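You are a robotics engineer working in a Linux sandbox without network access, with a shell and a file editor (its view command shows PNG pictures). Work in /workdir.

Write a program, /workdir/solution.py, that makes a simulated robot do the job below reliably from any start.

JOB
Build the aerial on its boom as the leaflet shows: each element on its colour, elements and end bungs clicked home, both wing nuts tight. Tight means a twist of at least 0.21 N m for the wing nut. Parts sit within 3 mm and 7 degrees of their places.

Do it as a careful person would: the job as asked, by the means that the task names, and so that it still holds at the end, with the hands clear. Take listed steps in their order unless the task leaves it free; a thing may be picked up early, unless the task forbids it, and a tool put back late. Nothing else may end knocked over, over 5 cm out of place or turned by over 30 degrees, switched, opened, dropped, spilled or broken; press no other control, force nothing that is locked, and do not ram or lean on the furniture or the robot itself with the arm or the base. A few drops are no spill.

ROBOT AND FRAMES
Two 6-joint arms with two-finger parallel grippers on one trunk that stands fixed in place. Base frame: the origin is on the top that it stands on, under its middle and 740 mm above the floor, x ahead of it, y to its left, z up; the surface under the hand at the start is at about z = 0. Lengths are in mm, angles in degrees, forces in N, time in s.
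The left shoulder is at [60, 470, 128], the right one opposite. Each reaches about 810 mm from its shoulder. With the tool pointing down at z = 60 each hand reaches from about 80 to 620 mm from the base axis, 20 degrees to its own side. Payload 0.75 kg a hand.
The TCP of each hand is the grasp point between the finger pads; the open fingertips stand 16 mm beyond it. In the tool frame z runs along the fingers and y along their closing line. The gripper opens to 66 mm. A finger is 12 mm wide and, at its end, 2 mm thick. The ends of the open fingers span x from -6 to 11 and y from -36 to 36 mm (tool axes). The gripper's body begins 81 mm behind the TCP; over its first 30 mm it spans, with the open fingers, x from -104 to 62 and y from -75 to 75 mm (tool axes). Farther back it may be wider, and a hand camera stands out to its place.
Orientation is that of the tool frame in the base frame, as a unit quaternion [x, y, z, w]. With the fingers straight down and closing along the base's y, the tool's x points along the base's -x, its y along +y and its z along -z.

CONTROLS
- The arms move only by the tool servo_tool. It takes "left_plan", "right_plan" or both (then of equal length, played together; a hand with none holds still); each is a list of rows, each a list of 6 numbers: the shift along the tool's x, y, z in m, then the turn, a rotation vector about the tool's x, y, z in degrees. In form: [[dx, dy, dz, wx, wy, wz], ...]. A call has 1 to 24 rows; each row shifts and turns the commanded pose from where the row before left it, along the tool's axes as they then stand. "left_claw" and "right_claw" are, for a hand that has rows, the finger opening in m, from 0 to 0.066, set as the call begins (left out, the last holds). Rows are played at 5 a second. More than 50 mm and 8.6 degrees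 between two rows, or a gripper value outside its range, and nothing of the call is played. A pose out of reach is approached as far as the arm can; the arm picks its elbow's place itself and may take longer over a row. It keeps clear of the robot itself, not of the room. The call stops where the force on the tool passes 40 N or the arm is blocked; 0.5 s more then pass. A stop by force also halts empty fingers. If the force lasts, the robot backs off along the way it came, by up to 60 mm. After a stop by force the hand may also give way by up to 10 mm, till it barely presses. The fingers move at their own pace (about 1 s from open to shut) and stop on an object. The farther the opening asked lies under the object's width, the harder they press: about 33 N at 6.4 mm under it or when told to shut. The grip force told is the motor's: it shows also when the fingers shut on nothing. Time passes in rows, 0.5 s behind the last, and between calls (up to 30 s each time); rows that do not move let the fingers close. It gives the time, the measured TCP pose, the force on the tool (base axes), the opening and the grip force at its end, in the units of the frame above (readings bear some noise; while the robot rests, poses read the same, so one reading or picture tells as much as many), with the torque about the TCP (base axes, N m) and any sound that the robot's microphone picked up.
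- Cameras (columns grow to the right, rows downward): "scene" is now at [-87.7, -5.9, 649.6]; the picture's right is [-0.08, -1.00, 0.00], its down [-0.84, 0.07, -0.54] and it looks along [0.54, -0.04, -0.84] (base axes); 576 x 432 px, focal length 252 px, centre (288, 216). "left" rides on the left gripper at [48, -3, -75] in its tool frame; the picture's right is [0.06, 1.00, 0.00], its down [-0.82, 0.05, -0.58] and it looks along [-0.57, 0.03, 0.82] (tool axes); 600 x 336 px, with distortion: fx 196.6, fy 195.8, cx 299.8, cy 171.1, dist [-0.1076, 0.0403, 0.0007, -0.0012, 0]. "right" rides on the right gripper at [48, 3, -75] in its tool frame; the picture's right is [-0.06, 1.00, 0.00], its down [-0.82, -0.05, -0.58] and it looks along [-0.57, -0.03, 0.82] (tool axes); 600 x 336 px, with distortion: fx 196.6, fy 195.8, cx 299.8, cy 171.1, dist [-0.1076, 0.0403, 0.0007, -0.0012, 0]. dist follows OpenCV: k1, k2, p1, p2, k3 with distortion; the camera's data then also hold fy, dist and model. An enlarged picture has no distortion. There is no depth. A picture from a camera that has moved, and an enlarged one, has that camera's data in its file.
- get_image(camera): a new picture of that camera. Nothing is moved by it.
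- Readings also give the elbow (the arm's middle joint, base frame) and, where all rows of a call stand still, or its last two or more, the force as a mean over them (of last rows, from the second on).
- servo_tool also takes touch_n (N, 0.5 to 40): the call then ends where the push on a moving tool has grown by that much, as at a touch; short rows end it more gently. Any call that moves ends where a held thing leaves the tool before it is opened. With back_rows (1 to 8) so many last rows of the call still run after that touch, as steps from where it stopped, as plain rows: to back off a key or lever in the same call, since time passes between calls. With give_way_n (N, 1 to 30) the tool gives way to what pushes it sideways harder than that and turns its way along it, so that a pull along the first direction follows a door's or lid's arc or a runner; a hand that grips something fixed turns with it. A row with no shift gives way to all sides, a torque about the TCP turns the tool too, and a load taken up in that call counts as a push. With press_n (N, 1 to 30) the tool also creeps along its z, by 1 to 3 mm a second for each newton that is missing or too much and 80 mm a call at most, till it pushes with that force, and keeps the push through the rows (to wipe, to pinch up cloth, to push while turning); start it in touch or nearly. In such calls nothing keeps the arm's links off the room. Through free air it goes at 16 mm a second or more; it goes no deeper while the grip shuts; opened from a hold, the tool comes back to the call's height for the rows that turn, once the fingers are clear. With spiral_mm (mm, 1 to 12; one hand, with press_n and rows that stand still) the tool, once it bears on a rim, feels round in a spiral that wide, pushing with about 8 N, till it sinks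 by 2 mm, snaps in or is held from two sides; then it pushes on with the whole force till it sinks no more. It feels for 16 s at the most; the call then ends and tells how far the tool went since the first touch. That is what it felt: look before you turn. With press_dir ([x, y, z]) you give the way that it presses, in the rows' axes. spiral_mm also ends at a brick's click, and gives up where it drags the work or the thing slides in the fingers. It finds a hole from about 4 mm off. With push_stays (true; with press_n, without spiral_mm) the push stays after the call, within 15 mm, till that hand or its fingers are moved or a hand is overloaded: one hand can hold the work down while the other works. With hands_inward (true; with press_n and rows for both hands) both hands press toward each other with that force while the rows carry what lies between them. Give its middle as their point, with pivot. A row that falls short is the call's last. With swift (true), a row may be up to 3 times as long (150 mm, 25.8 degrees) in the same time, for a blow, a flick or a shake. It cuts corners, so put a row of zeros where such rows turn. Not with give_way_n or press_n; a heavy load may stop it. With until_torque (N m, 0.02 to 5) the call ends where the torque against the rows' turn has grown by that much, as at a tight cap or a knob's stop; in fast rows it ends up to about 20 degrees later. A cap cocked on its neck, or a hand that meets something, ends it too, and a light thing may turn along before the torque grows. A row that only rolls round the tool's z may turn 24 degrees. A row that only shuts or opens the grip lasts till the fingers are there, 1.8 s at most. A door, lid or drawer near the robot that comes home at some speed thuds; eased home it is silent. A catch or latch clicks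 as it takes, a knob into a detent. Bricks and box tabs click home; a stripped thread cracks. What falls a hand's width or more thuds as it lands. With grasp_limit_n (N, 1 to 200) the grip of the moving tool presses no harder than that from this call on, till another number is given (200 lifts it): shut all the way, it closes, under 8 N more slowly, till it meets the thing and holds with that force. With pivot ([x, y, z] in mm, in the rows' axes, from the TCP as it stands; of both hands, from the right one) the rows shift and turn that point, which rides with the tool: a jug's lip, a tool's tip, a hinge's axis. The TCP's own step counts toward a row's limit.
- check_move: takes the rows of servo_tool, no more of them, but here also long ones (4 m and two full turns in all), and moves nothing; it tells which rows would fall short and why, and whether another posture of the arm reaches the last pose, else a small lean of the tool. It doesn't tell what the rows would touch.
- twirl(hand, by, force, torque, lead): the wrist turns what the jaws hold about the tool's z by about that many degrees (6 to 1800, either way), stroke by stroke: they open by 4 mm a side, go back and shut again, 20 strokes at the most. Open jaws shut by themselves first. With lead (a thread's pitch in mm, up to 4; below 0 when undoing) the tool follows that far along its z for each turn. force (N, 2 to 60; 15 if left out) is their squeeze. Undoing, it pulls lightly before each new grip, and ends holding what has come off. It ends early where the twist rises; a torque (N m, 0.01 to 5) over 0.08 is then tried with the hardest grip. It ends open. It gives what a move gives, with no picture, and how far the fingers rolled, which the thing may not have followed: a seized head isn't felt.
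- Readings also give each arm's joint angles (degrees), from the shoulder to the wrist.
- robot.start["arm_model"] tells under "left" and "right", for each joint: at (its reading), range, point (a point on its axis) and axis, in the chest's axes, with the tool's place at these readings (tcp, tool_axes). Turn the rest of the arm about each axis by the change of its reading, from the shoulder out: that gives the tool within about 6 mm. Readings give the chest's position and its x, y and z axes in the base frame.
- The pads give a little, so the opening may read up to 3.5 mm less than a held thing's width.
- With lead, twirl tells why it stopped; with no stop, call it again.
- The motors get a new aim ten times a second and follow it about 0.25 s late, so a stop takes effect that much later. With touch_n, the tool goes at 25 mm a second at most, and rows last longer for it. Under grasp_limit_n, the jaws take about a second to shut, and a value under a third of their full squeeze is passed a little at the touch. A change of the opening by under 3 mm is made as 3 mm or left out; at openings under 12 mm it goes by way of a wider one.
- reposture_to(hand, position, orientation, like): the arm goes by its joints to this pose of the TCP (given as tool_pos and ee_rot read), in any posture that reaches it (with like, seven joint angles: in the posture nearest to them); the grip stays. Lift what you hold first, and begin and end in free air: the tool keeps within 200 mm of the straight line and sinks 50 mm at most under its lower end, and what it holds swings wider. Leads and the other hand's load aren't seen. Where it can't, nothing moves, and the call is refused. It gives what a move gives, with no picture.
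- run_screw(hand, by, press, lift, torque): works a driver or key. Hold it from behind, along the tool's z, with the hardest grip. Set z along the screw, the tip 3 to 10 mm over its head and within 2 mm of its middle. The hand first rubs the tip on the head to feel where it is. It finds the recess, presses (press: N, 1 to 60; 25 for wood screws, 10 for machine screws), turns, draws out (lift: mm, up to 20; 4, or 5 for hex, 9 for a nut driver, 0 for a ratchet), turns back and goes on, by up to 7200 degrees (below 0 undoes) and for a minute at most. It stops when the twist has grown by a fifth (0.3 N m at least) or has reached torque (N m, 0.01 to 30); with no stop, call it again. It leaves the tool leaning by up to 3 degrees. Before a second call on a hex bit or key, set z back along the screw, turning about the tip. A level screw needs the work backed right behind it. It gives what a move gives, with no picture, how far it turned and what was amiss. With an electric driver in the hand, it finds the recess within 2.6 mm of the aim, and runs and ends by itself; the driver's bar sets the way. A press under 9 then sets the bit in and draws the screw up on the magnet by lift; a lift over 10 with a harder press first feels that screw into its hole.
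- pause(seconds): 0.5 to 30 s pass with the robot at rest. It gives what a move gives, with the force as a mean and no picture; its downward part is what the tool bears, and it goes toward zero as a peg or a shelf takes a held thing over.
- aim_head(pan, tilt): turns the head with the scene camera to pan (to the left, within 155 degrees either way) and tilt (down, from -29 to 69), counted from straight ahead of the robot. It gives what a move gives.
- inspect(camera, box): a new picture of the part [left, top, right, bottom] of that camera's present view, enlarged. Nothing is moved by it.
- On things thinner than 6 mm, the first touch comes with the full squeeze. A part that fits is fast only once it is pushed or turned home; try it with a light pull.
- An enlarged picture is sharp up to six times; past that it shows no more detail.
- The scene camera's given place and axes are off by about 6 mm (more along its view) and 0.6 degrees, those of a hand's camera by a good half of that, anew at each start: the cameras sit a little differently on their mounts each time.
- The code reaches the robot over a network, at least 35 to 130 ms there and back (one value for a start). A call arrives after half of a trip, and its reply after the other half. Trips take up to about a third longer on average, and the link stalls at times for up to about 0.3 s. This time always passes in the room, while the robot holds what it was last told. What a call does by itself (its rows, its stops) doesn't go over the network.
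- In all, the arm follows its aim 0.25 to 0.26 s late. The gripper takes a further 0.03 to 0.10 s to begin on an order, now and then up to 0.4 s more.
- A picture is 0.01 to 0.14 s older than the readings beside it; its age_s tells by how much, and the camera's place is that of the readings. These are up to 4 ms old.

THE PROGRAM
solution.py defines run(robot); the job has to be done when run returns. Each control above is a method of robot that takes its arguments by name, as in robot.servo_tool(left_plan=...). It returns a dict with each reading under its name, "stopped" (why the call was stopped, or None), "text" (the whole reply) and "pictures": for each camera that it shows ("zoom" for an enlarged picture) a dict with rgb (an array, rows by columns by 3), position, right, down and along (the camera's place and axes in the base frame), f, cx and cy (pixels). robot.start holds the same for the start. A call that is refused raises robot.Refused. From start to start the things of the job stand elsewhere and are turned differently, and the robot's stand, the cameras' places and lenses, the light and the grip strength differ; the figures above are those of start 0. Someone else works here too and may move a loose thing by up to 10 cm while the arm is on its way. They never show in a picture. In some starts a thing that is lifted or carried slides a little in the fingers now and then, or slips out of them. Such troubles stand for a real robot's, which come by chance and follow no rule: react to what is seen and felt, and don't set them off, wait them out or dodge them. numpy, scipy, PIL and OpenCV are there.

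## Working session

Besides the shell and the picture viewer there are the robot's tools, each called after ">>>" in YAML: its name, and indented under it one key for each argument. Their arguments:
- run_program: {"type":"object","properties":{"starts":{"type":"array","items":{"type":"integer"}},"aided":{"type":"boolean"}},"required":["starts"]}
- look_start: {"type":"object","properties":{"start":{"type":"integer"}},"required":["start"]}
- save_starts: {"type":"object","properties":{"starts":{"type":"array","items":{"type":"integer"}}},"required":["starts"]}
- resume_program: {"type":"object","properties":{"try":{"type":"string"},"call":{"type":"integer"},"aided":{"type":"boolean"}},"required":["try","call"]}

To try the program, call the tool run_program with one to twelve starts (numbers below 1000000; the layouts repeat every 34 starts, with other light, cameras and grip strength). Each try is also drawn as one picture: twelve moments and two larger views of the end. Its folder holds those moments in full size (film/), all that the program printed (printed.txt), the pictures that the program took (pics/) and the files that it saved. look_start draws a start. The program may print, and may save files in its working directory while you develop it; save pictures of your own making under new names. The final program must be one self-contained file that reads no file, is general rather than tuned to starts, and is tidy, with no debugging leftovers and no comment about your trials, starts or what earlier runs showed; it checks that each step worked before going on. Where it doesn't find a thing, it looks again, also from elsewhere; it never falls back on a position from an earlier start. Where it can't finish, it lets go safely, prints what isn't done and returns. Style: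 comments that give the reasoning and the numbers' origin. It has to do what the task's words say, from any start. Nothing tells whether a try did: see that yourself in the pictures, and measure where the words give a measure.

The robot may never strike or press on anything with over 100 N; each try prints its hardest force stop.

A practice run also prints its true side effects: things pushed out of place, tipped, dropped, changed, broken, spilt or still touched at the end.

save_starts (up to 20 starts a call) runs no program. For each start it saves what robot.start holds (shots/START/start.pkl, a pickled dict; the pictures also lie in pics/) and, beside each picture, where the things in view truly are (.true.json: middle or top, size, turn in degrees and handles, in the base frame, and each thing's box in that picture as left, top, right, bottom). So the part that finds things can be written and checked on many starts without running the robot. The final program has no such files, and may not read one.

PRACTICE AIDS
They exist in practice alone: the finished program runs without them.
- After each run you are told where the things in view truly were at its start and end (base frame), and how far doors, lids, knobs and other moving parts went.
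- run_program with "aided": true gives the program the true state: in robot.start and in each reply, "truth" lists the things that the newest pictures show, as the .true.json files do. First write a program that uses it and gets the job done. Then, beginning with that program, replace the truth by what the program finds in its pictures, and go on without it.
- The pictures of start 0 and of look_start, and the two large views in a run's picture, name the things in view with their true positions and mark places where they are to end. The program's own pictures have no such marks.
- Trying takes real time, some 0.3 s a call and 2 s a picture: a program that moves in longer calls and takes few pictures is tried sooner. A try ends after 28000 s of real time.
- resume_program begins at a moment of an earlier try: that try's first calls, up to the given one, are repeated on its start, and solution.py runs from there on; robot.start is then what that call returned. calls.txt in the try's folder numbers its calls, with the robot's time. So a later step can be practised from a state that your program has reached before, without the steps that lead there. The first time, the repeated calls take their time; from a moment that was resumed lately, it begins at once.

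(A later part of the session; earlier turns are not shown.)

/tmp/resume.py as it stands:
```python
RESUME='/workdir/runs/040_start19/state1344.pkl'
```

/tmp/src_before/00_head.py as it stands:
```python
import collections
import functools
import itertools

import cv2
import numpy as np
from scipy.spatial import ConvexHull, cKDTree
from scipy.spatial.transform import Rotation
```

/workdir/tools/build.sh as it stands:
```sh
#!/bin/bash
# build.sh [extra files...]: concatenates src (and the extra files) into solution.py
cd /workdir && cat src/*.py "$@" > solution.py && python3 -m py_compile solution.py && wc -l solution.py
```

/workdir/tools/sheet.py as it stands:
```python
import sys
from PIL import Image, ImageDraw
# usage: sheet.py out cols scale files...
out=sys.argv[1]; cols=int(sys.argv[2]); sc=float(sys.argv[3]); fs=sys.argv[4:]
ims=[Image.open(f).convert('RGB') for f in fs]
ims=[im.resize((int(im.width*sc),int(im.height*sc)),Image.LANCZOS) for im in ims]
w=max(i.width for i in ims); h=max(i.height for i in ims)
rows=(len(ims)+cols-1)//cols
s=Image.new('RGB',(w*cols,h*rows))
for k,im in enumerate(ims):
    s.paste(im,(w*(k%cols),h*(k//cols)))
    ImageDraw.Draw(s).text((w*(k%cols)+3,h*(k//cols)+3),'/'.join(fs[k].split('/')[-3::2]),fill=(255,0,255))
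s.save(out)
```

```bash
cd /workdir; cat src/50_arm.py src/40_view.py
```

```text
# ---------------------------------------------------------------------------------------------
# An arm: its kinematics, its camera, and moves that allow for the friction in its joints
# ---------------------------------------------------------------------------------------------

# Links from robot.start["arm_model"]; the upper arm is cranked by 59.55 mm at the elbow.
UPPER_ARM, FOREARM, WRIST_TO_TCP = np.array([59.55, 0, 300]), 300.0, 199.7
# Its joint ranges, less a few degrees for corrections. The elbow stays 10 degrees from straight
# and the wrist's pitch 15 degrees from its singularity.
JOINT_LOW = np.array([-170, -99, 21, -170, 15, -171])
JOINT_HIGH = np.array([170, 66, 170, 170, 121, 171])
# A joint trails its aim by about this much before it moves, in degrees. It is set a little under
# what was measured: too little only costs another step, too much would make the joint hunt.
DEAD_BAND = np.array([0.1, 0.7, 0.25, 0.1, 0.13, 0.12])
# N m for each degree that a joint is held back from its aim, from pressing on the table.
STIFFNESS = np.radians([150, 270, 320, 40, 120, 10])
STILL = [0.0] * 6


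def forward(joints):
    """The tool's pose in the shoulder's frame."""
    return (turn(z=joints[0]) @ turn(y=joints[1]) @ shift(*UPPER_ARM) @ turn(y=joints[2])
            @ shift(z=FOREARM) @ turn(z=joints[3]) @ turn(y=joints[4]) @ turn(z=joints[5])
            @ shift(z=WRIST_TO_TCP))


def backward(poses):
    """Joint angles, elbow up, for one such pose or an array of them; NaN out of reach."""
    x, y, z = np.moveaxis(poses[..., :3, 3] - WRIST_TO_TCP * poses[..., :3, 2], -1, 0)
    upper, crank = np.linalg.norm(UPPER_ARM), np.arctan2(UPPER_ARM[0], UPPER_ARM[2])
    cosine = (x * x + y * y + z * z - upper ** 2 - FOREARM ** 2) / (2 * upper * FOREARM)
    bend = np.arccos(np.where(abs(cosine) < 1, cosine, np.nan))
    swing = np.arctan2(y, x)
    lean = (np.arctan2(np.hypot(x, y), z)
            - np.arctan2(FOREARM * np.sin(bend), upper + FOREARM * np.cos(bend)))
    # The tool's axes as the forearm sees them give the wrist's three angles.
    ahead, left, up = np.moveaxis(poses[..., :3, :3], -2, 0)
    c, s, cp, sp = (f(a)[..., None] for a in (swing, lean + bend) for f in (np.cos, np.sin))
    ahead, left = c * ahead + s * left, c * left - s * ahead
    ahead, up = cp * ahead - sp * up, sp * ahead + cp * up
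    return np.degrees(np.stack([swing, lean - crank, bend + crank,
                                np.arctan2(left[..., 2], ahead[..., 2]),
                                np.arccos(np.clip(up[..., 2], -1, 1)),
                                np.arctan2(up[..., 1], -up[..., 0])], -1))


def leeway(joints):
    """Degrees left to the nearest joint limit; negative for a pose that can't be taken."""
    return np.nan_to_num(np.minimum(joints - JOINT_LOW, JOINT_HIGH - joints).min(-1), nan=-99.0)


def row_between(start, end):
    step = gap(np.eye(4), inv(start) @ end)
    return [float(v) for v in np.r_[step[:3] / 1000, step[3:]]]


class Trouble(Exception):
    """A step did not go as planned."""


class Arm:
    """`pose` is where the tool truly is: the readings, corrected by 18 calibrated `errors`
    (the joints' zeros, the shoulder's frame and the tool's frame)."""

    def __init__(self, robot, side):
        self.robot, self.side = robot, side
        self.sign = 1 if side == "left" else -1
        self.shoulder = shift(60, 470 * self.sign, 128.1)
        self.errors = np.zeros(18)
        self.held = None                            # the part in the fingers
        self.grip = None                            # its pose in the tool's frame
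        self.width = 0.0                            # and the opening at which it was taken
        self.aim = None                             # the joints' aims, while the arm pushes
        self.clicked = False                        # set when something is heard to snap home
        # The camera's place is reported for its nominal mount. Unlike the tool's position it
        # carries no bias, which is how that bias is found.
        self.bias = np.zeros(3)
        self.note(robot.start)
        self.lens = robot.start["pictures"][side]
        camera = View(self.lens).frame
        self.nominal = inv(self.read) @ camera
        self.nominal[:3, 3] = 48.0, -2.9 * self.sign, -74.7
        self.bias = (self.read @ self.nominal - camera)[:3, 3]
        self.mount = self.nominal
        self.note(robot.start)

    def note(self, reply):
        self.reply = reply
        self.read = shift(*reply[self.side + "_tool_pos"] - self.bias)
        self.read[:3, :3] = Rotation.from_quat(reply[self.side + "_ee_rot"]).as_matrix()
        self.joints = backward(inv(self.shoulder) @ self.read)
        self.opening = reply[self.side + "_gripper_width"]
        self.force = np.array(reply.get(self.side + "_mean force", reply[self.side + "_wrist_force"]))
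        self.clicked |= any(word in (reply.get("heard") or "") for word in ("snap", "click"))
        return reply

    def pose_at(self, joints, errors=None):
        errors = self.errors if errors is None else errors
        return (nudge(self.shoulder, errors[6:12]) @ forward(joints + errors[:6])
                @ nudge(np.eye(4), errors[12:]))

    def joints_for(self, poses):
        return backward(inv(nudge(self.shoulder, self.errors[6:12])) @ poses
                        @ inv(nudge(np.eye(4), self.errors[12:]))) - self.errors[:6]

    @property
    def pose(self):
        return self.pose_at(self.joints)

    @property
    def empty(self):
        """Whether the fingers have shut past the width at which they took a part."""
        return self.opening < max(1.5, self.width - 8)

    def play(self, rows, opening=None, **options):
        """Plays any number of rows; gives why it was stopped, or None."""
        if opening is not None:
            options[self.side + "_claw"] = float(np.clip(opening, 0, 66)) / 1000
        for k in range(0, len(rows), 24):
            options[self.side + "_plan"] = rows[k:k + 24]
            reply = self.note(self.robot.servo_tool(**options))
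            why = reply["stopped"] or next((key for key in reply if "out of reach" in key), None)
            if why:
                return why
        return None

    def follow(self, path, **options):
        """Runs through joint angles, each aim set ahead of its joint by the dead band.

        The last row takes that lead away again, or the arm would creep on while it rests."""
        joints, lead, aims = self.joints, np.zeros(6), [self.joints]
        for onward in path:
            lead = np.clip(lead + (onward - joints) / 0.15, -1, 1)
            joints = onward
            aims.append(joints + lead * DEAD_BAND)
        poses = [forward(aim) for aim in aims + [aims[-1], aims[-1], joints]]
        return self.play([row_between(a, b) for a, b in zip(poses, poses[1:])], **options)

    def line(self, start, goal, stride=24.0):
        """Joint angles along a straight line. With the leads a row stays under the 50 mm and
        8.6 degrees that are allowed."""
        step, (distance, angle) = gap(start, goal), apart(start, goal)
        count = int(max(distance / stride, angle / 5)) + 1
        return [self.joints_for(nudge(start, step * (k + 1) / count)) for k in range(count)]

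    @staticmethod
    def sweep(start, goal):
        """Joint angles that change evenly, which keeps the wrist within its range."""
        fine = [forward(joints) for joints in np.linspace(start, goal, 13)]
        steps = np.array([apart(a, b) for a, b in zip(fine, fine[1:])])
        return list(np.linspace(start, goal, int(12 * (steps / (26, 5.5)).max()) + 2)[1:])

    def run_path(self, path, **options):
        if leeway(np.array(path)).min() < -4:
            raise Trouble("out of reach")
        stopped = self.follow(path, **options)
        if stopped:
            raise Trouble(stopped)

    def move(self, goal, stride=24.0, **options):
        self.run_path(self.line(self.pose, goal, stride), **options)

    def settle(self, goal, across=0.6, height=1.2, strict=True):
        """Each correction scatters by about 0.7 mm, so it is repeated till one lands close.

        Against something solid the corrections would only add up to a push. Friction alone
        shows as up to 8 N."""
        for attempt in range(10):
            miss, slack = gap(self.pose, goal), 1 + attempt / 10
            if np.linalg.norm(self.force) > 13:
                self.relieve()
                break
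            if (np.hypot(*miss[:2]) < across * slack and abs(miss[2]) < height * slack
                    and np.linalg.norm(miss[3:]) < across * slack + 0.2):
                return
            self.move(goal, 8.0)
        if strict and np.linalg.norm(miss[:3]) > 4:
            raise Trouble("something is in the way of the %s hand" % self.side)

    def aim_for(self, goal, force, torque=(0, 0, 0)):
        """The joints' aims that push toward `goal` with a force at the fingertips: each lies as
        far ahead as its joint gives under its share. An aim that is merely moved on along the
        push would slew the soft arm sideways by half of that way."""
        joints = self.joints_for(goal)
        tips = self.pose_at(joints) @ shift(*FINGERTIPS)
        rates = np.array([gap(tips, self.pose_at(joints + 0.01 * step) @ shift(*FINGERTIPS))
                          for step in np.eye(6)]) / 0.01
        give = (np.degrees(rates[:, :3] / 1000) @ force + rates[:, 3:] @ torque) / STIFFNESS
        return joints + give + np.clip(give, -DEAD_BAND, DEAD_BAND)

    def push(self, goal, force):
        return strain({self: self.aim_for(goal, force)})

    def relieve(self):
        """Takes the load off a blocked arm: each aim goes back by what its joint has given."""
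        for _ in range(3):
            if np.linalg.norm(self.force) > 8:
                self.aim = self.aim_for(self.pose, -0.8 * self.force)
                strain({self: self.joints})
                self.aim = None

    def open_to(self, opening, **options):
        self.play([STILL] * 7, opening, **options)      # the fingers need up to 1.4 s

    def picture(self, box):
        """An enlarged picture, with its camera put where it truly is."""
        view = View(self.robot.inspect(camera=self.side, box=box)["pictures"]["zoom"])
        view.joints = backward(inv(self.shoulder) @ view.frame @ inv(self.nominal))
        view.tool = self.pose_at(view.joints)
        view.frame = view.tool @ self.mount
        return view

    def picture_of(self, points):
        return self.picture(framing(self.lens, self.pose @ self.mount, points, 3 / 4))

    def calibrate_mount(self):
        """The fingers show where the camera sits: it may be 8 mm off, mostly along its view."""
        steps = []
        for opening in (40, 66):
            self.open_to(opening)
            view, fingers = self.picture([150, 84, 450, 252]), Shape(finger_solids(self.opening))
            view.frame = self.nominal
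            guesses = [slide(view, fingers, shift(*depth * view.frame[:3, 2]), 8)[0][1]
                       for depth in (-5, 0, 5)]
            fit = best(refine([view], fingers, guess, np.eye(4), (4, 4, 4, .3, .3, .3), (16, 8, 4, 3))
                       for guess in guesses)
            steps.append(gap(np.eye(4), fit.pose))
        self.mount = inv(nudge(np.eye(4), np.mean(steps, 0))) @ self.nominal


def strain(aims):
    """Moves the aims of one or both arms, in step, while they push. Gives the reply."""
    spans = {arm: (arm.joints if arm.aim is None else arm.aim, aim) for arm, aim in aims.items()}
    count = 1 + int(max(max(np.array(apart(forward(start), forward(aim))) / (4, 2))
                        for start, aim in spans.values()))
    plans = {}
    for arm, span in spans.items():
        poses = [forward(joints) for joints in np.linspace(*span, min(count, 21) + 1)]
        plans[arm.side + "_plan"] = [row_between(*pair) for pair in zip(poses, poses[1:])] + [STILL] * 3
    reply = next(iter(aims)).robot.servo_tool(**plans)
    for arm, aim in aims.items():
        arm.note(reply)
        arm.aim = None if reply["stopped"] else aim     # a stop puts the aim where the arm is
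    return reply


def ease(*arms):
    """Ends a push. An arm springs back a little as it is relieved, so its aim follows twice."""
    for _ in range(2):
        if any(arm.aim is not None for arm in arms):
            strain({arm: arm.joints for arm in arms})
    for arm in arms:
        arm.aim = None

# ---------------------------------------------------------------------------------------------
# Seeing: a shape's pose is found by laying its edges on the edges in a picture
# ---------------------------------------------------------------------------------------------

class View:
    """An enlarged picture (these have no distortion) with its camera."""

    def __init__(self, picture, blockers=()):
        self.rgb = np.asarray(picture["rgb"])
        self.size = np.array(self.rgb.shape[1::-1])
        self.focal = np.array([picture["f"], picture.get("fy", picture["f"])])
        self.centre = np.array([picture["cx"], picture["cy"]]) - 0.5    # in array indices
        axes = np.column_stack([picture[k] for k in ("right", "down", "along")])
        self.frame = shift(*picture["position"])
        self.frame[:3, :3] = Rotation.from_matrix(axes).as_matrix()
        self.blockers = list(blockers)          # (shape, pose, margin) of what may be in the way
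        self.slopes, self.masks = {}, None      # worked out when first needed

    @property
    def eye(self):
        return self.frame[:3, 3]

    def project(self, points):
        local = (np.asarray(points, float) - self.eye) @ self.frame[:3, :3]
        return self.centre + self.focal * local[..., :2] / np.maximum(local[..., 2:], 1e-3)

    def rays(self, pixels):
        flat = (np.asarray(pixels, float) - self.centre) / self.focal
        return np.concatenate([flat, np.ones_like(flat[..., :1])], -1) @ self.frame[:3, :3].T

    def on_plane(self, pixels, height):
        rays = self.rays(pixels)
        return self.eye + rays * (height - self.eye[2]) / np.minimum(rays[..., 2:], -1e-3)

    def scale(self, point):
        """Pixels to the mm at a point."""
        return self.focal[0] / max((point - self.eye) @ self.frame[:3, 2], 10.0)

    def shows(self, points, border=3):
        pixels = self.project(points)
        seen = ((pixels > border) & (pixels < self.size - 1 - border)).all(1)
        for shape, pose, margin in self.blockers:
            back = inv(pose)
            seen[seen] = ~shape.hides(carry(back, points[seen]), carry(back, self.eye), margin)
        return seen

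    def slope(self, blur):
        """Gradients along the columns and rows: three of colour, and one of brownness.

        Those of colour are taken over the local brightness, so edges on black parts count too."""
        if blur not in self.slopes:
            image = cv2.GaussianBlur(self.rgb.astype(np.float32), (0, 0), blur)
            grey = cv2.transform(image, np.full((1, 3), 1 / 3))
            level = cv2.GaussianBlur(grey, (0, 0), 3 * blur) + 25
            # Shadows change the grey level alone, so the two colour differences weigh more.
            mixed = cv2.transform(image, np.array([[.33, .33, .33], [1.2, -1.2, 0], [.7, .7, -1.4]]))
            layers = cv2.merge([mixed, (image[..., 0] - image[..., 2]) / (grey + 25)])
            gain = cv2.merge([1 / level] * 3 + [np.ones_like(level)])
            self.slopes[blur] = [cv2.Sobel(layers, cv2.CV_32F, *d, scale=blur / 8) * gain
                                 for d in ((1, 0), (0, 1))]
        return self.slopes[blur]


def framing(lens, camera, points, widest=1.0):
    """The box for the closest picture that takes in these points, five times enlarged at most."""
    local = carry(inv(camera), points)
    flat = local[:, :2] / np.maximum(local[:, 2:], 20)
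    squares = np.minimum((flat ** 2).sum(1, keepdims=True), 2.0)
    k1, k2 = lens.get("dist", (0, 0))[:2]
    flat = flat * (1 + k1 * squares + k2 * squares ** 2)
    size = np.array(lens["rgb"].shape[1::-1])
    pixels = np.clip(flat * lens["f"] + (lens["cx"], lens["cy"]), 0, size)
    half = size / 2 * np.clip((np.ptp(pixels, axis=0) / size).max(), 1 / 5, widest)
    centre = np.clip((pixels.min(0) + pixels.max(0)) / 2, half, size - half)
    return [int(round(edge)) for edge in np.r_[centre - half, centre + half]]


class Outline:
    """The points of a shape's edges that a view should show, with their normals in the picture."""

    def __init__(self, view, shape, pose, spacing=4.0, limit=600):
        eye = carry(inv(pose), view.eye)
        distance = max(np.linalg.norm(np.clip(eye, shape.low, shape.high) - eye), 40.0)
        edge, share = shape.edge_points(eye, spacing * distance / view.focal[0])
        a, b = shape.corners[shape.ends[edge]].transpose(1, 0, 2)
        points = a + share[:, None] * (b - a)
        keep = np.flatnonzero(view.shows(carry(pose, points)))
        stride = len(keep) // (2 * limit) + 1
        keep = keep[::stride]
        keep = keep[~shape.hides(points[keep], eye)]
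        self.view, self.edge, self.share, self.points = view, edge[keep], share[keep], points[keep]
        self.shape, self.pose, self.glossy = shape, pose, shape.glossy[self.edge]
        self.pixels = view.project(carry(pose, self.points))
        run = (b - a)[keep] / np.linalg.norm((b - a)[keep], axis=1)[:, None]
        tangent = view.project(carry(pose, self.points + 0.1 * run)) - self.pixels
        self.normals = tangent[:, ::-1] * [1, -1] / (np.linalg.norm(tangent, axis=1)[:, None] + 1e-9)
        # Edges that fall together in the picture, as those of a face seen edge on, count as one.
        crowd = cKDTree(self.pixels).query_ball_point(self.pixels, spacing / 2, return_length=True)
        self.counts, self.stride = 1 / crowd, stride

    def __len__(self):
        return len(self.points)

    def sureness(self):
        """How surely each point shows. A crease may lie between two faces that are lit alike,
        and from close by a rod mirrors the table out to its outline."""
        view, back = self.view, inv(self.pose)
        beside = np.vstack([self.pixels + 2 * side * self.normals for side in SIDES])
        covered = self.shape.hides(carry(back, view.eye + 2000 * view.rays(beside)),
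                                   carry(back, view.eye), 0.0)
        scale = view.scale(carry(self.pose, self.points.mean(0)))
        return (self.stride * self.counts * np.where(covered.reshape(2, -1).all(0), 0.4, 1.0)
                * np.where(self.glossy, min(1.0, scale ** -1.5), 1.0))

    def contrast(self, pixels, blur):
        """How strong an edge runs the way of each point's own, at a row of pixels for each point.

        Also how far to trust it: a rod's highlights look like edges, but its true outline is
        told from them by the change from brown to grey."""
        u, v = (np.ascontiguousarray(pixels[..., k], np.float32) for k in (0, 1))
        du, dv = (cv2.remap(g, u, v, cv2.INTER_LINEAR) for g in self.view.slope(blur))
        nu, nv = (self.normals[:, k, None, None].astype(np.float32) for k in (0, 1))
        across, along = du * nu + dv * nv, du * nv - dv * nu
        across, along, brown = (np.sqrt(np.einsum("ijk,ijk->ij", g, g))
                                for g in (across[..., :3], along[..., :3], across[..., 3:]))
        trust = np.where(self.glossy[:, None], 0.15 + 0.85 * edge_weight(1.5 * brown), 1.0)
        return np.maximum(across - 1.5 * along, 0), trust

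    def edges_near(self, reach, blur):
        """For each point the four strongest edges on its normal: their offsets and weights."""
        steps = np.arange(-reach - 1, reach + 2)
        line = self.pixels[:, None] + steps[:, None] * self.normals[:, None]
        profile, trust = self.contrast(line, blur)
        left, middle, right = profile[:, :-2], profile[:, 1:-1], profile[:, 2:]
        peaks = np.where((middle >= left) & (middle > right), middle, 0)
        offsets = steps[1:-1] + 0.5 * (left - right) / np.minimum(left - 2 * middle + right, -1e-6)
        weights = edge_weight(peaks) * trust[:, 1:-1]
        strongest = np.argsort(-weights, 1)[:, :4]
        return (np.take_along_axis(offsets, strongest, 1).clip(-reach, reach),
                np.take_along_axis(weights, strongest, 1))


def edge_weight(contrast):
    """0 for the grain of a picture (under 0.01), near 1 for any real border (over 0.06)."""
    return contrast ** 2 / (contrast ** 2 + 0.03 ** 2)


# `support` is the share of the shape's visible edges that the pictures bear out. `evidence` is
# their length beyond what chance gives, so it doesn't favour a pose that hides the shape. `weight`
# is what the pictures alone tell of the pose of its middle, as an inverse covariance.
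Fit = collections.namedtuple("Fit", "pose support evidence weight")
CHANCE = 0.3


def best(fits):
    return max(fits, key=lambda fit: fit.evidence)


def beats(fit, other, margin):
    return fit.evidence > other.evidence + margin * abs(other.evidence)


def refine(views, shape, pose, prior, spread, reaches=(10, 5, 3)):
    """Least squares on the edges, held to `prior` by `spread`: six deviations or a covariance."""
    pivot = shift(*shape.middle)
    stiffness = np.linalg.inv(spread if np.ndim(spread) == 2 else np.diag(np.square(spread)))
    for reach in reaches:
        lines = [o for o in (Outline(v, shape, pose) for v in views) if len(o)]
        if sum(map(len, lines)) < 12:
            return Fit(pose, 0.0, -99.0, np.zeros((6, 6)))
        found = [o.edges_near(reach, 1.0 if reach < 8 else 1.5) for o in lines]
        for width in np.geomspace(reach / 2, max(reach / 5, 0.7), 5):
            middle = pose @ pivot
            normal, pull = stiffness.copy(), stiffness @ gap(middle, prior @ pivot)
            votes = []
            for o, (offsets, weights) in zip(lines, found):
                points = carry(pose, o.points)
                moved = ((o.view.project(points) - o.pixels) * o.normals).sum(1)
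                misses = offsets - moved[:, None]
                fits = weights * np.exp(-0.5 * (misses / width) ** 2)
                pick = np.arange(len(o)), fits.argmax(1)
                local = (points - o.view.eye) @ o.view.frame[:3, :3]
                sideways = o.normals * o.view.focal / local[:, 2:]
                inward = -(sideways * local[:, :2]).sum(1) / local[:, 2]
                by_shift = np.column_stack([sideways, inward]) @ o.view.frame[:3, :3].T
                rates = np.hstack([by_shift, np.radians(np.cross(points - middle[:3, 3], by_shift))])
                # Neighbouring points err together: about ten of them count as one measurement.
                weighed = rates.T * fits[pick] * o.counts / (10 * width ** 2)
                normal += weighed @ rates
                pull += weighed @ misses[pick]
                votes.append((weights * np.exp(-0.5 * (misses / 1.2) ** 2)).max(1))
            pose = nudge(middle, np.linalg.solve(normal, pull)) @ inv(pivot)
    votes, sureness = np.concatenate(votes), np.concatenate([o.sureness() for o in lines])
    return Fit(pose, np.average(votes, weights=sureness), (votes - CHANCE) @ sureness,
               normal - stiffness)


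def slide(view, shape, pose, reach, count=1):
    """Moves a pose across the view to where its edges fit best, by up to `reach` mm (one number,
    or one for the columns and one for the rows).

    Gives up to `count` such places as (score, pose): parallel edges make for near ties."""
    outline = Outline(view, shape, pose, limit=150)
    if len(outline) < 8:
        return [(0.0, pose)]
    scale = view.scale(carry(pose, shape.middle))
    stride = max(2.0, np.max(reach) * scale / 22)
    lines = [np.arange(-n, n + 1) * stride for n in np.ceil(np.ones(2) * reach * scale / stride)]
    steps = np.stack(np.meshgrid(*lines), -1).reshape(-1, 2)
    blur = 1.5 if stride < 3 else 2.5 if stride < 6 else 4.0
    contrast, trust = outline.contrast(outline.pixels[:, None] + steps, blur)
    score = np.average(edge_weight(contrast / 2) * trust, 0, outline.counts).astype(np.float32)
    highest_near = cv2.dilate(score.reshape(len(lines[1]), -1), np.ones((7, 7))).ravel()
    peaks = np.flatnonzero(score >= highest_near)
    return [(score[k], shift(*view.frame[:3, :2] @ steps[k] / scale) @ pose)
            for k in peaks[np.argsort(-score[peaks])][:count]]


def locate(views, shape, guesses, reach, spread, keep=4, restarts=3):
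    """The best fit from any of the guessed poses, each up to `reach` mm off.

    `spread` gives the deviations that are left after sliding, or is a function of the pose."""
    view, middle = views[0], shift(*shape.middle)
    close = view.scale(carry(guesses[0], shape.middle)) > 3

    def best_of(poses, reaches):
        return best(refine(views, shape, pose, pose, spread(pose) if callable(spread) else spread,
                           reaches) for pose in poses)

    slid = [found for guess in guesses for found in slide(view, shape, guess, reach, 3)]
    fit = best_of([pose for _, pose in sorted(slid, key=lambda found: -found[0])[:keep]],
                  (16, 8, 4, 3) if close else (7, 5, 3, 2))
    # An edge may have caught on its neighbour; the true pose then lies a few mm to one side.
    for _ in range(restarts):
        level = min(guesses, key=lambda guess: apart(guess, fit.pose)[1]).copy() @ middle
        level[:3, 3] = carry(fit.pose, shape.middle)
        steps = ring((0, 0, 0), view.frame[:3, 2], 3.0, 6)
        other = best_of([shift(*step) @ fit.pose for step in steps] + [level @ inv(middle)],
                        (8, 4, 3) if close else (5, 3, 2))
        if not beats(other, fit, 0.03):
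            break
        fit = other
    return fit
```

```bash
cd /workdir; cat runs/042_start19/printed.txt | cut -c1-200 | head -150; cat tools/x.sh tools/r.sh exp/dbg.py exp/state.py
```

```text
STATE 1345 wall 1739 cpu 4 sim 2351
[v1]  on stud reflector 0.21 [ -7.67 -10.03  -3.33   1.45  -0.14   1.32]
  gone reflector
[v2]  search reflector [451.  73.] 0.66 0.57
STATE 1355 wall 1809 cpu 68 sim 2359
[v3]  spot reflector 0.58 [-4.09 -1.21  7.45  1.08  0.95  0.4 ]
MOVE 1365 first nut right 10 move [381. -30.  81.] [ 230. -140.]
[v4]  spot first nut 0.66 [ 1.2  -0.49 -1.68  0.15 -0.28 -0.83]
[v5]  spot first nut 0.72 [-0.19 -0.22  0.03  0.33 -0.61 -0.13]
  closed 14.3 8.2 [ 3.51 -1.53  0.65  0.09 -0.51 -0.24]
Trying again: the fingers missed the first nut
STATE 1386 wall 1943 cpu 126 sim 2476
[v6]  spot reflector 0.57 [ 0.14  0.76 -1.19 -0.13 -0.37 -0.47]
MOVE 1398 first nut right 51 drag [382. -31.  79.] [513.  17.]
[v7]  spot first nut 0.63 [-1.53 -0.43  0.98  0.35 -0.36  0.15]
[v8]  spot first nut 0.65 [-0.04  0.31 -0.22  0.11 -0.01  0.31]
  closed 32.0 33 [-0.21  0.22  0.91  0.07 -0.    0.24]
Trying again: stopped in row 7 (right hand): the held thing left the tool; the commanded pose is now the measured one
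[v9]  grip first nut 0.27 [ 2.56 -0.81 -7.49  1.53 29.61 -1.94] 28.5
[v10]  grip first nut 0.26 [-28.95  -0.04  -8.37  -1.01 -69.76   1.03] 28.5
[v11]  spot first nut 0.0 [  1.44  23.82  20.81 -35.16  89.1   59.71]
STATE 1419 wall 2057 cpu 189 sim 2565
[v12]  spot reflector 0.57 [ 0.83  1.22 -0.15 -0.2   0.08 -0.64]
MOVE 1431 first nut left 28 move [260. 100.   9.] [110. 100.]
[v13]  spot first nut 0.0 [  4.08 -35.17  14.87  76.53 -56.54  56.55]
Trying again: the first nut is not where it was
STATE 1439 wall 2152 cpu 250 sim 2636
[v14]  on stud cover 0.73 [ 2.17 -0.33  1.19 -0.01  0.02 -0.55]
[v15]  search first nut [310. -28.] 0.34 0.23
[v16]  search first nut [100. 389.] 0.49 0.0
[v17]  search first nut [140. 431.] 0.13 0.0
[v18]  search first nut [  93. -388.] 0.39 0.0
[v19]  search first nut [ 105. -396.] 0.38 0.0
[v20]  search first nut [ 141. -436.] 0.21 0.0
[v21]  spot reflector 0.58 [-0.01  0.07 -0.04 -0.01 -0.01  0.  ]
MOVE 1458 reflector right 10 free [437.  40.  61.] [246. 122.]
[v22]  spot reflector 0.58 [ 0.82  2.79 -1.83 -4.46  0.77  1.66]
[v23]  spot reflector 0.59 [-0.7   0.35 -1.2  -0.4  -0.1   0.05]
  closed 21.4 22 [ 0.63  0.14  0.97 -0.07 -0.32  0.15]
[v24]  grip reflector 0.58 [-1.92 -0.31 -2.44  0.23  5.54  0.22] 21.4
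[v25]  grip reflector 0.63 [-0.26  0.04  0.36 -0.17 -0.4  -0.02] 21.4
[v26]  spot reflector 0.61 [-1.78 -0.01 -0.39  0.56 -0.61 -0.1 ]
STATE 1486 wall 2424 cpu 433 sim 2806
[v27]  on stud cover 0.89 [-1.03 -0.45 -0.26 -0.08 -0.33 -0.54]
[v28]  search first nut [100. 389.] 0.43 0.0
[v29]  search first nut [140. 431.] 0.32 0.0
[v30]  search first nut [  94. -388.] 0.12 0.0
[v31]  search first nut [ 106. -396.] 0.46 0.0
[v32]  search first nut [ 141. -437.] 0.24 0.0
numpy/_core/fromnumeric.py:3860: RuntimeWarning: Mean of empty slice.
  return _methods._mean(a, axis=axis, dtype=dtype,
numpy/_core/_methods.py:136: RuntimeWarning: invalid value encountered in divide
  ret = um.true_divide(
[v33]  search first nut [  38. -720.] 0.28 0.0
MOVE 1502 reflector left 0 mount [258. 130.  42.] mount
[v34]  spot reflector 0.75 [-1.64 -2.8   0.12 -0.89  0.65 -0.04]
[v35]  spot reflector 0.72 [-0.08  0.41  0.01  0.05 -0.05 -0.04]
  closed 9.0 10 [-0.61  0.44 -0.78  0.07  0.16 -0.14]
[v36]  grip reflector 0.68 [-0.66  0.31 -0.71 -0.15  0.03 -0.1 ] 9.0
[v37]  grip reflector 0.66 [-0.24  0.04  0.66 -0.03  0.24  0.04] 9.0
  aerial 0.58 [-2.42 -0.54 -0.75] [-0.05  0.43 -0.19]
[v38]  boom 0.54 [-2.03 -0.53 -0.91] [-0.1   0.45 -0.29]
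[v39]  stud 0.73 [ 0.2  -1.04  0.  ]
  peck [0. 0.] [ 0.4  -1.07 13.02 -0.46 -0.29 -0.08] past entry 2.0 [ 1.9 -2.9 -1.1]
   push [-0.5  -0.68 12.53 -0.46 -0.29 -0.09] [-0.05  0.5  -1.12]
  peck [0.  1.2] [-0.65 -1.32  4.5  -0.01  0.06 -0.23] past entry 10.5 [-0.3 -0.3 -1.3]
[v40]  grip reflector 0.67 [ 0.02 -0.22  0.15  0.19  0.36 -0.13] 9.0
  down [-0.56 -1.12  3.54 -0.35 -0.29 -0.03] [ 0.9 -2.3  2.4]
  push [-0.87 -2.52  1.81 -0.8  -0.3  -0.27] [ 3.83 -9.2  12.51]
  aerial 0.36 [ 2.26 -1.79 -0.07] [-0.26  0.21  0.72]
[v41]  boom 0.02 [ 2.44 -1.91 -0.08] [-0.25  0.21  0.72]
[v42]  seat reflector 0.51 [ 0.53  4.6   1.83  0.8   0.2  -0.2 ]
  aerial 0.34 [-4.41 -1.61  0.98] [0.51 0.   0.22]
[v43]  boom 0.24 [-4.27 -1.11  0.94] [0.56 0.01 0.21]
[v44]  seat reflector 0.47 [-0.99  5.03 -1.33  0.86  0.2   0.32]
Trying again: something is in the way of the left hand
STATE 1554 wall 2546 cpu 452 sim 2918
[v45]  on stud cover 0.86 [-1.17 -2.99 -0.05 -0.04 -0.31 -0.59]
[v46]  search reflector [324.  45.] 0.45 0.03
[v47]  search reflector [472.  47.] 0.42 0.2
[v48]  search first nut [330.  45.] 0.45 0.25
[v49]  search first nut [355.  45.] 0.46 0.29
[v50]  search first nut [469.  48.] 0.49 0.49
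[v51]  search first nut [100. 389.] 0.42 0.0
[v52]  search first nut [136. 425.] 0.34 0.0
[v53]  search first nut [140. 439.] 0.3 0.0
[v54]  search first nut [ 33. 382.] 0.34 0.0
[v55]  search first nut [  93. -388.] 0.39 0.0
[v56]  search first nut [ 105. -396.] 0.34 0.0
[v57]  search first nut [ 134. -425.] 0.2 0.0
[v58]  search first nut [ 141. -439.] 0.26 0.0
[v59]  search reflector [429. 140.] 0.3 0.05
[v60]  search reflector [407.   8.] 0.44 0.0
[v61]  on stud cover 0.87 [-1.17 -3.   -0.03 -0.05 -0.34 -0.56]
[v62]  search reflector [324.  45.] 0.44 0.03
[v63]  search reflector [304.  45.] 0.27 0.04
Trying again: the reflector is not to be found
Stopped: debug limit
STATE 1633 wall 3047 cpu 801 sim 3226
Not done: reflector, first nut, second nut
#!/bin/bash
/workdir/tools/build.sh exp/dbg.py exp/state.py "$@"
#!/bin/bash
# r.sh runs/NNN_startK/stateN.pkl : debug build that resumes
echo "RESUME='/workdir/$1'" > /tmp/resume.py; shift; /workdir/tools/x.sh /tmp/resume.py "$@"

import os
np.set_printoptions(precision=2, suppress=True, linewidth=200)
_dbg=[0]
def debug_view(view,items,label):
    im=view.rgb.copy()
    for n,(shape,pose) in enumerate(items):
        for u in Outline(view,shape,pose,spacing=4,limit=1500).pixels:
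            x,y=np.round(u).astype(int); im[y,x]=[(0,255,0),(255,0,255),(0,255,255),(255,255,0)][n%4]
    _dbg[0]+=1; cv2.putText(im,'%d %s'%(_dbg[0],label),(3,14),0,.5,(255,255,0),1)
    cv2.imwrite('v%03d.jpg'%_dbg[0],im[...,::-1],[1,88]); print('[v%d]'%_dbg[0],end='')
    if KEEP_VIEWS: pickle.dump(dict(label=label,rgb=cv2.imencode('.png',view.rgb)[1],focal=view.focal,centre=view.centre,frame=view.frame,pose=items[0][1],blockers=[(s.solids,p,m) for s,p,m in view.blockers]),open('v%03d.pkl'%_dbg[0],'wb'))
KEEP_VIEWS=True
import pickle, re
class Spy:
    """logs every call"""
    KNOWN=('tool_pos','ee_rot','wrist_force','torque','gripper_width','gripper_force','joint angles','elbow','chest','head pan','time','text','pictures','stopped','truth','joints allow','mean force','stops so far')
    def __init__(s,robot):
        s._r=robot; s.start=robot.start; s.Refused=robot.Refused; s.n=0; s.f=open('log.txt','w'); s.loud=False; s.truth={}; s.t=0
    def __getattr__(s,name):
        fn=getattr(s._r,name)
        def call(**kw):
            r=fn(**kw); s.n+=1
            o={k:(len(v) if k.endswith('plan') else np.round(v,3).tolist() if isinstance(v,(float,list,tuple,np.ndarray)) else v) for k,v in kw.items()}
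            line='#%d [%.0f] %s %s'%(s.n,_time.time()-_t0,name,o)
            sides=[h for h in('left','right') if h+'_plan' in kw or kw.get('hand')==h]
            for h in sides:
                line+=' t=%.0f p=%s q=%s F=%s T=%s w=%.1f g=%.0f'%(r['time'],np.array(r[h+'_tool_pos']),np.array(r[h+'_joint angles']),np.array(r.get(h+'_mean force',r[h+'_wrist_force'])),np.array(r[h+'_torque']),r[h+'_gripper_width'],r[h+'_gripper_force'])
            extra={k:v for k,v in r.items() if not any(x in k for x in s.KNOWN) and k not in('age_s',)}
            if extra: line+=' EXTRA %s'%extra
            if r.get('stopped'): line+=' STOP '+r['stopped']
            told=[l for l in r['text'].split('\n') if not re.match(r'(time|left|right|chest|head pan|truth|stops so|stopped)',l.strip())] if name not in('inspect','get_image') else []
            told=[l for l in told if l.strip() and not re.match(r'\s*(played|all) ',l)]
            s.f.write(line+' | '+' / '.join(told)[:600]+'\n'); s.f.flush()
            if s.loud and name not in('inspect','get_image') or 'passed its limit' in (r.get('stopped') or ''): print('   ',line,'|',' / '.join(told)[:400])
            s.last=r; s.t=r.get('time',s.t)
            return r
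        return call

import time as _time
_t0=_time.time()
def tell(robot,*names,cam='scene'):
    r=robot.get_image(camera=cam); tr=r.get('truth') or []; tr=tr['things'] if isinstance(tr,dict) else tr
    for t in tr:
        if any(n in t['name'] for n in names): print('   TRUTH',t['name'],t['centre'],t['yaw'],t.get('tilt'),{k:v for k,v in t.items() if k not in('name','centre','yaw','tilt','box','size')})
def save_state(b,robot):
    pickle.dump(({k:(t.pose,t.seat) for k,t in b.things.items()},[{k:(v.name if k=='held' and v else v) for k,v in a.__dict__.items() if k!='robot'} for a in b.arms],robot.n,(b.head.error,b.head.lens),
       {k:v for k,v in b.__dict__.items() if k not in('robot','things','arms','head','parts','boom','cradle','stand')}),open('state%d.pkl'%robot.n,'wb'))
    print('STATE',robot.n,'wall %.0f'%(_time.time()-_t0),'cpu %.0f'%_time.process_time(),'sim %.0f'%getattr(robot,'t',0))
def load_state(robot,path):
    T,A,robot.n,H,rest=pickle.load(open(path,'rb'))
    real=Arm.__init__
    def fake(self,robot,side): pass
    Arm.__init__=fake; b=Builder(robot); Arm.__init__=real
    for k,(p,s) in T.items(): b.things[k].pose,b.things[k].seat,b.things[k].done=p,s,s is not None and 'nut' not in k
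    for k in DONE: b.things[k].done=True
    b.head.error,b.head.lens=H; b.__dict__.update(rest)
    r=robot.pause(seconds=.5)
    for a,d in zip(b.arms,A):
        a.clicked=False; a.__dict__.update(d); a.robot=robot; a.held=b.things.get(a.held); a.note(r)
    return b
RESUME=None
DONE=()
DEBUG_TROUBLES=4
```

```bash
cd /workdir; cat src/10_frames.py src/20_shape.py src/00_head.py; ls runs | tail -30
```

```text
# ---------------------------------------------------------------------------------------------
# Frames: 4 x 4 matrices, in mm and degrees
# ---------------------------------------------------------------------------------------------

def shift(x=0.0, y=0.0, z=0.0):
    frame = np.eye(4)
    frame[:3, 3] = x, y, z
    return frame


def turn(x=0.0, y=0.0, z=0.0):
    """The frame turned by the rotation vector (x, y, z)."""
    frame = np.eye(4)
    frame[:3, :3] = cv2.Rodrigues(np.radians([x, y, z], dtype=float))[0]
    return frame


def inv(frame):
    back = np.eye(4)
    back[:3, :3] = frame[:3, :3].T
    back[:3, 3] = -frame[:3, :3].T @ frame[:3, 3]
    return back


def carry(frame, points):
    return np.asarray(points, float) @ frame[:3, :3].T + frame[:3, 3]


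def gap(frame, goal):
    """Shift and rotation vector, in base axes, that take one frame to another."""
    rotation = Rotation.from_matrix(goal[:3, :3] @ frame[:3, :3].T)
    return np.r_[goal[:3, 3] - frame[:3, 3], rotation.as_rotvec(degrees=True)]


def nudge(frame, step):
    """The frame moved by a gap: turned about its own origin, then shifted."""
    moved = turn(*step[3:]) @ frame
    moved[:3, 3] = frame[:3, 3] + step[:3]
    return moved


def apart(frame, goal):
    """Distance and angle between two frames."""
    step = gap(frame, goal)
    return np.linalg.norm(step[:3]), np.linalg.norm(step[3:])


def raised(frame, height):
    return shift(z=height) @ frame


DOWN = turn(y=180)                  # fingers straight down, closing along the base's y


# ---------------------------------------------------------------------------------------------
# Shapes: unions of convex solids, for drawing edges and for finding collisions
# ---------------------------------------------------------------------------------------------

def box(xs, ys, zs, rounding=0.0):
    """Corners of a box, each side given as (from, to) or as a width about zero."""
    spans = [np.sort(s) if np.ndim(s) else np.array([-s / 2, s / 2]) for s in (xs, ys, zs)]
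    corners = np.array(list(itertools.product(*spans)), float)
    if not rounding:
        return corners
    fan = np.array([d for d in itertools.product(range(3), repeat=3) if max(d) == 2], float)
    fan = fan[(fan == 0).any(1)]
    fan = np.unique(fan / np.linalg.norm(fan, axis=1)[:, None], axis=0)
    out = np.sign(corners - corners.mean(0))
    return np.vstack([c + rounding * s * (fan - 1) for c, s in zip(corners, out)])


def ring(centre, axis, radius, count=16):
    axis = np.asarray(axis, float) / np.linalg.norm(axis)
    u = np.cross(axis, np.eye(3)[np.argmin(abs(axis))])
    u /= np.linalg.norm(u)
    angle = np.linspace(0, 2 * np.pi, count, endpoint=False)[:, None]
    return np.asarray(centre) + radius * (np.cos(angle) * u + np.sin(angle) * np.cross(axis, u))


def rod(start, end, radius, count=16):
    axis = np.subtract(end, start)
    return np.vstack([ring(start, axis, radius, count), ring(end, axis, radius, count)])


def plate(outline, axis, span):
    """An outline in the two other axes, drawn out along `axis`."""
    return np.vstack([np.insert(np.array(outline, float), axis, s, axis=1) for s in span])


class Shape:
    """Solids are (corner points, paint); marks are closed outlines drawn on a face."""

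    def __init__(self, solids, marks=()):
        self.solids = [np.asarray(points, float) for points, _ in solids]
        self.paints, self.marks = [paint for _, paint in solids], marks
        ends, normals, planes, glossy, first = [], [], [], [], 0
        for points, paint in zip(self.solids, self.paints):
            hull = ConvexHull(points)
            planes.append(np.unique(hull.equations.round(5), axis=0))
            for face, (corners, others) in enumerate(zip(hull.simplices, hull.neighbors)):
                for k, other in enumerate(others):
                    pair = hull.equations[[face, other], :3]
                    if face < other and pair[0] @ pair[1] < 0.9999:
                        ends.append(first + np.delete(corners, k))
                        normals.append(pair)
                        glossy.append(paint == "rod")
            first += len(points)
        self.solid_edges = len(ends)
        for outline, normal in marks:
            count = len(outline)
            ends += [first + np.array([k, (k + 1) % count]) for k in range(count)]
            normals += [[normal, normal]] * count
            first += count
        self.corners = np.vstack(self.solids + [outline for outline, _ in marks])
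        self.ends, self.normals = np.array(ends), np.array(normals, float)
        # Facets that meet at under 32 degrees stand for a curved face and show no edge.
        self.sharp = (self.normals[:, 0] * self.normals[:, 1]).sum(1) < 0.85
        self.sharp[self.solid_edges:] = True
        self.glossy = np.r_[glossy, np.zeros(len(ends) - len(glossy), bool)]
        self.planes = np.vstack(planes)
        self.starts = np.cumsum([0] + [len(p) for p in planes[:-1]])
        self.low, self.high = self.corners.min(0), self.corners.max(0)
        self.middle = (self.low + self.high) / 2
        self.radius = np.linalg.norm(self.high - self.middle)

    def hides(self, points, eye, margin=-0.15):
        """Which points (own frame) lie behind the shape, grown by `margin`, seen from `eye`."""
        here = points @ self.planes[:, :3].T + self.planes[:, 3] - margin
        there = self.planes[:, :3] @ eye + self.planes[:, 3] - margin
        with np.errstate(divide="ignore", invalid="ignore"):
            crossing = here / (here - there)
        enter = np.where(here > 0, np.where(there > 0, 2.0, crossing), 0.0)
        leave = np.where((here <= 0) & (there > 0), crossing, 1.0)
        return (np.maximum.reduceat(enter, self.starts, 1)
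                < np.minimum.reduceat(leave, self.starts, 1)).any(1)

    def distance(self, points):
        """A lower bound of each point's distance from the shape; below zero inside."""
        above = points @ self.planes[:, :3].T + self.planes[:, 3]
        return np.maximum.reduceat(above, self.starts, 1).min(1)

    def cloud(self, spacing):
        """Points over the whole surface, about `spacing` apart."""
        points = []
        for solid in self.solids:
            for a, b, c in solid[ConvexHull(solid).simplices]:
                count = int(np.linalg.norm([b - a, c - b, a - c], axis=1).max() / spacing) + 2
                u, v = np.array(np.triu_indices(count + 1))[..., None] / count
                points.append(a + v * (b - a) + u * (c - b))
        points = np.vstack(points)
        return points[np.unique((points / spacing).round(), axis=0, return_index=True)[1]]

    def edge_points(self, eye, spacing):
        """Points along the outlines and creases that face `eye`: (edge number, share of it)."""
        a, b = self.corners[self.ends].transpose(1, 0, 2)
        facing = np.einsum("ijk,ik->ij", self.normals, eye - a) > 0
        shown = np.flatnonzero((facing[:, 0] != facing[:, 1]) | (facing[:, 0] & self.sharp))
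        sight = (a[shown] + b[shown]) / 2 - eye
        length = np.linalg.norm(np.cross(b[shown] - a[shown], sight), axis=1)
        reach = np.r_[0, np.cumsum(length / np.linalg.norm(sight, axis=1))]
        along = np.arange(spacing / 2, reach[-1], spacing)
        k = np.searchsorted(reach, along) - 1
        return shown[k], (along - reach[k]) / (reach[k + 1] - reach[k])


def joined(pieces):
    """One shape out of several, each given with its pose."""
    return Shape([(carry(pose, solid), paint) for shape, pose in pieces
                  for solid, paint in zip(shape.solids, shape.paints)],
                 [(carry(pose, outline), pose[:3, :3] @ normal) for shape, pose in pieces
                  for outline, normal in shape.marks])

import collections
import copy
import functools
import itertools

import cv2
import numpy as np
from scipy.spatial import ConvexHull, cKDTree
from scipy.spatial.transform import Rotation

023_start14
023_start15
023_start16
023_start17
023_start18
023_start19
023_start6
024_start19
025_start19
026_start19
027_start19
028_start19
029_start19
030_start19
031_start19
032_start19
033_start19
034_start19
035_start19
036_start1
037_start1
038_start1
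039_start16
039_start19
040_start16
040_start19
040_start8
040_start9
041_start9
042_start19
```

```bash
cd /workdir; for r in runs/03[6-9]* runs/04*; do echo == $r; grep -B3 -E "seat (reflector|dipole|block|cover)" $r/printed.txt | grep -E "seat|aerial|boom" | cut -c1-130; done | head -120
```

```text
== runs/036_start1
[v206]  boom 0.79 [-0.76 -0.61 -0.92] [-0.12  0.2   0.04]
[v207]  seat dipole 0.44 [-0.67 -0.2  -0.53  2.07  2.81 -0.26]
== runs/037_start1
== runs/038_start1
  aerial 0.64 [-0.79 -0.48 -0.05] [-0.18  0.19  0.11]
[v7]  boom 0.72 [-0.1  -0.53 -0.27] [-0.3   0.36  0.12]
[v8]  seat block 0.9 [-0.72 -0.39 -0.52 -0.46  0.48  0.23]
  aerial 0.65 [-0.28 -0.37  0.46] [-0.2   0.51  0.07]
[v15]  boom 0.74 [ 0.36 -0.47  0.22] [-0.25  0.63  0.08]
[v16]  seat cover 0.89 [-0.71 -0.58  0.56 -0.1   0.08 -0.04]
  aerial 0.57 [-0.33 -0.22 -0.18] [-0.21  0.18  0.09]
[v23]  boom 0.78 [-0.06 -0.29 -0.22] [-0.2   0.21  0.04]
[v24]  seat reflector 0.69 [-0.16 -0.14 -1.69  0.48 -0.14 -0.24]
== runs/039_start16
  aerial 0.57 [-1.45 -1.06 -0.25] [ 0.09  0.   -0.12]
[v179]  boom 0.86 [-0.97 -0.67 -0.31] [0.08 0.02 0.04]
[v180]  seat dipole 0.6 [-0.57 -0.6  -0.01 -0.25  0.18 -0.01]
  aerial 0.42 [ 0.3  -0.91  0.31] [ 0.54  0.11 -0.08]
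[v187]  boom 0.53 [ 0.84 -0.85  0.27] [ 0.49  0.13 -0.11]
[v188]  seat block 0.87 [-0.63  0.02  0.23 -0.58  0.12 -0.  ]
  aerial 0.56 [ 0.77 -0.98 -0.42] [ 0.24 -0.02 -0.12]
[v200]  boom 0.5 [ 0.5  -0.85 -0.35] [ 0.01  0.05 -0.02]
[v201]  seat cover 0.86 [ 0.47 -0.44  0.25 -0.41 -0.18  0.11]
== runs/039_start19
  aerial 0.58 [ 1.09 -0.24 -0.77] [-0.15  0.29  0.21]
[v207]  boom 0.84 [ 0.42  0.24 -0.94] [-0.24  0.25  0.28]
[v208]  seat dipole 0.64 [ 0.57 -0.39  0.   -0.14 -0.13 -0.18]
  aerial 0.55 [-0.   -0.02 -0.89] [-0.15 -0.09  0.42]
[v215]  boom 0.85 [-0.41  0.49 -0.99] [-0.21 -0.14  0.32]
[v216]  seat block 0.9 [-0.2  -0.73  1.14 -0.01  0.74  0.2 ]
  aerial 0.58 [ 0.3  -0.12 -0.61] [-0.08 -0.14 -0.05]
[v228]  boom 0.79 [-0.03  0.3  -0.81] [-0.14 -0.09  0.17]
[v229]  seat cover 0.88 [ 0.4  -0.53  0.18 -0.19 -0.17  0.13]
  aerial 0.53 [-0.64 -0.44 -0.05] [-0.39 -0.01 -0.08]
[v236]  boom 0.7 [-0.86 -0.34 -0.1 ] [-0.37  0.04  0.01]
[v237]  seat reflector 0.68 [ 0.55 -0.65 -3.32  0.16 -0.25 -0.07]
  aerial 0.5 [-1.15 -0.09 -0.23] [-0.48  0.16  0.27]
[v247]  boom 0.71 [-0.87 -0.35 -0.42] [-0.62  0.24  0.16]
[v248]  seat reflector 0.66 [-0.23 -0.29 -2.98  0.31 -0.04  0.02]
  aerial 0.44 [0.48 0.84 0.86] [-0.32  0.3   0.29]
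[v258]  boom 0.72 [0.76 0.54 0.89] [-0.34  0.33  0.07]
[v259]  seat reflector 0.66 [ 0.02 -0.41 -4.21  0.43 -0.26 -0.02]
  aerial 0.41 [-0.94  0.61 -0.72] [-0.38  0.24  0.46]
[v269]  boom 0.68 [-0.92  0.09 -0.67] [-0.5   0.24  0.14]
[v270]  seat reflector 0.66 [ 0.09  0.11 -2.86  0.33 -0.14 -0.22]
== runs/040_start16
  aerial 0.65 [-0.77 -0.79 -0.26] [ 0.17 -0.1  -0.08]
[v165]  boom 0.8 [-0.25 -0.66 -0.16] [ 0.17 -0.18  0.02]
[v166]  seat dipole 0.61 [-0.09  0.42 -0.54  0.23  0.26 -0.06]
  aerial 0.46 [ 0.5  -0.57 -0.04] [-0.05 -0.13  0.07]
[v173]  boom 0.54 [ 0.65 -0.66 -0.24] [-0.08 -0.07  0.07]
[v174]  seat block 0.86 [-0.58 -0.34  0.23  0.2   0.96  0.05]
  aerial 0.47 [ 0.56 -0.4  -0.14] [ 0.53  0.67 -0.13]
[v186]  boom 0.42 [ 0.49 -0.57 -0.21] [ 0.53  0.73 -0.19]
[v187]  seat cover 0.84 [ 0.17 -0.27  0.14 -0.63 -0.34  0.5 ]
  aerial 0.46 [1.45 0.85 1.38] [-0.09  0.24  0.31]
[v194]  boom 0.69 [1.12 0.65 1.43] [-0.14  0.28  0.2 ]
[v195]  seat reflector 0.71 [-0.41 -0.56 -3.82 -0.25 -0.48 -0.25]
== runs/040_start19
  aerial 0.56 [ 1.61 -0.87 -0.8 ] [-0.08  0.34  0.13]
[v195]  boom 0.83 [ 1.01 -0.23 -0.98] [-0.16  0.27  0.17]
[v196]  seat dipole 0.66 [-0.75 -0.72  0.02 -0.21  0.45 -0.19]
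  aerial 0.46 [ 3.68 -0.19 -0.8 ] [-0.36 -0.03  0.15]
[v203]  boom 0.52 [ 3.19  0.08 -0.92] [-0.3   0.03  0.44]
[v204]  seat block 0.91 [-0.34  0.16  0.2   0.14  0.97 -0.32]
  aerial 0.52 [-1.36  2.17 -0.08] [-0.23  0.24 -0.39]
[v232]  boom 0.38 [-0.97  1.71 -0.01] [-0.18  0.24 -0.43]
[v233]  seat cover 0.9 [ 0.45  0.42 -0.51  0.13  0.03 -0.25]
  aerial 0.5 [-0.64  0.54  0.08] [-0.57  0.34 -0.02]
[v240]  boom 0.68 [-0.21  0.37 -0.1 ] [-0.65  0.37 -0.04]
[v241]  seat reflector 0.73 [-0.46  0.22 -3.43 -0.13 -0.09 -0.16]
== runs/040_start8
  aerial 0.64 [-0.75 -0.75  0.28] [-0.23  0.16  0.37]
[v196]  boom 0.85 [-0.19 -0.27  0.37] [-0.16  0.23  0.03]
[v197]  seat dipole 0.68 [-0.84  1.18 -0.14 -0.28  0.46  0.05]
  aerial 0.59 [-1.16  0.48 -0.66] [-0.11  0.31 -0.06]
[v204]  boom 0.89 [-1.02  0.36 -0.63] [-0.1   0.36 -0.02]
[v205]  seat block 0.92 [ 0.3   0.68  1.4   0.17 -0.19  0.4 ]
  aerial 0.63 [-0.17  0.23  0.85] [-0.65  0.55  0.23]
[v217]  boom 0.69 [ 0.37 -0.04  0.29] [-0.5   0.7   0.06]
[v218]  seat cover 0.87 [ 0.33  0.64  0.72  0.2  -0.18  0.46]
  aerial 0.53 [ 0.11  0.2  -0.3 ] [-0.24  0.23  0.16]
[v225]  boom 0.71 [ 0.1   0.05 -0.38] [-0.32  0.31 -0.01]
[v226]  seat reflector 0.74 [-0.27 -0.04 -1.72  0.14 -0.07  0.28]
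== runs/040_start9
== runs/041_start9
== runs/042_start19
  aerial 0.36 [ 2.26 -1.79 -0.07] [-0.26  0.21  0.72]
[v41]  boom 0.02 [ 2.44 -1.91 -0.08] [-0.25  0.21  0.72]
[v42]  seat reflector 0.51 [ 0.53  4.6   1.83  0.8   0.2  -0.2 ]
  aerial 0.34 [-4.41 -1.61  0.98] [0.51 0.   0.22]
[v43]  boom 0.24 [-4.27 -1.11  0.94] [0.56 0.01 0.21]
[v44]  seat reflector 0.47 [-0.99  5.03 -1.33  0.86  0.2   0.32]
```

```bash
cd /workdir; python3 tools/sheet.py /tmp/s.png 3 1.0 runs/042_start19/v038.jpg runs/042_start19/v039.jpg runs/042_start19/v041.jpg runs/042_start19/v042.jpg runs/042_start19/v043.jpg runs/042_start19/v044.jpg
```

```text
(no output)
```

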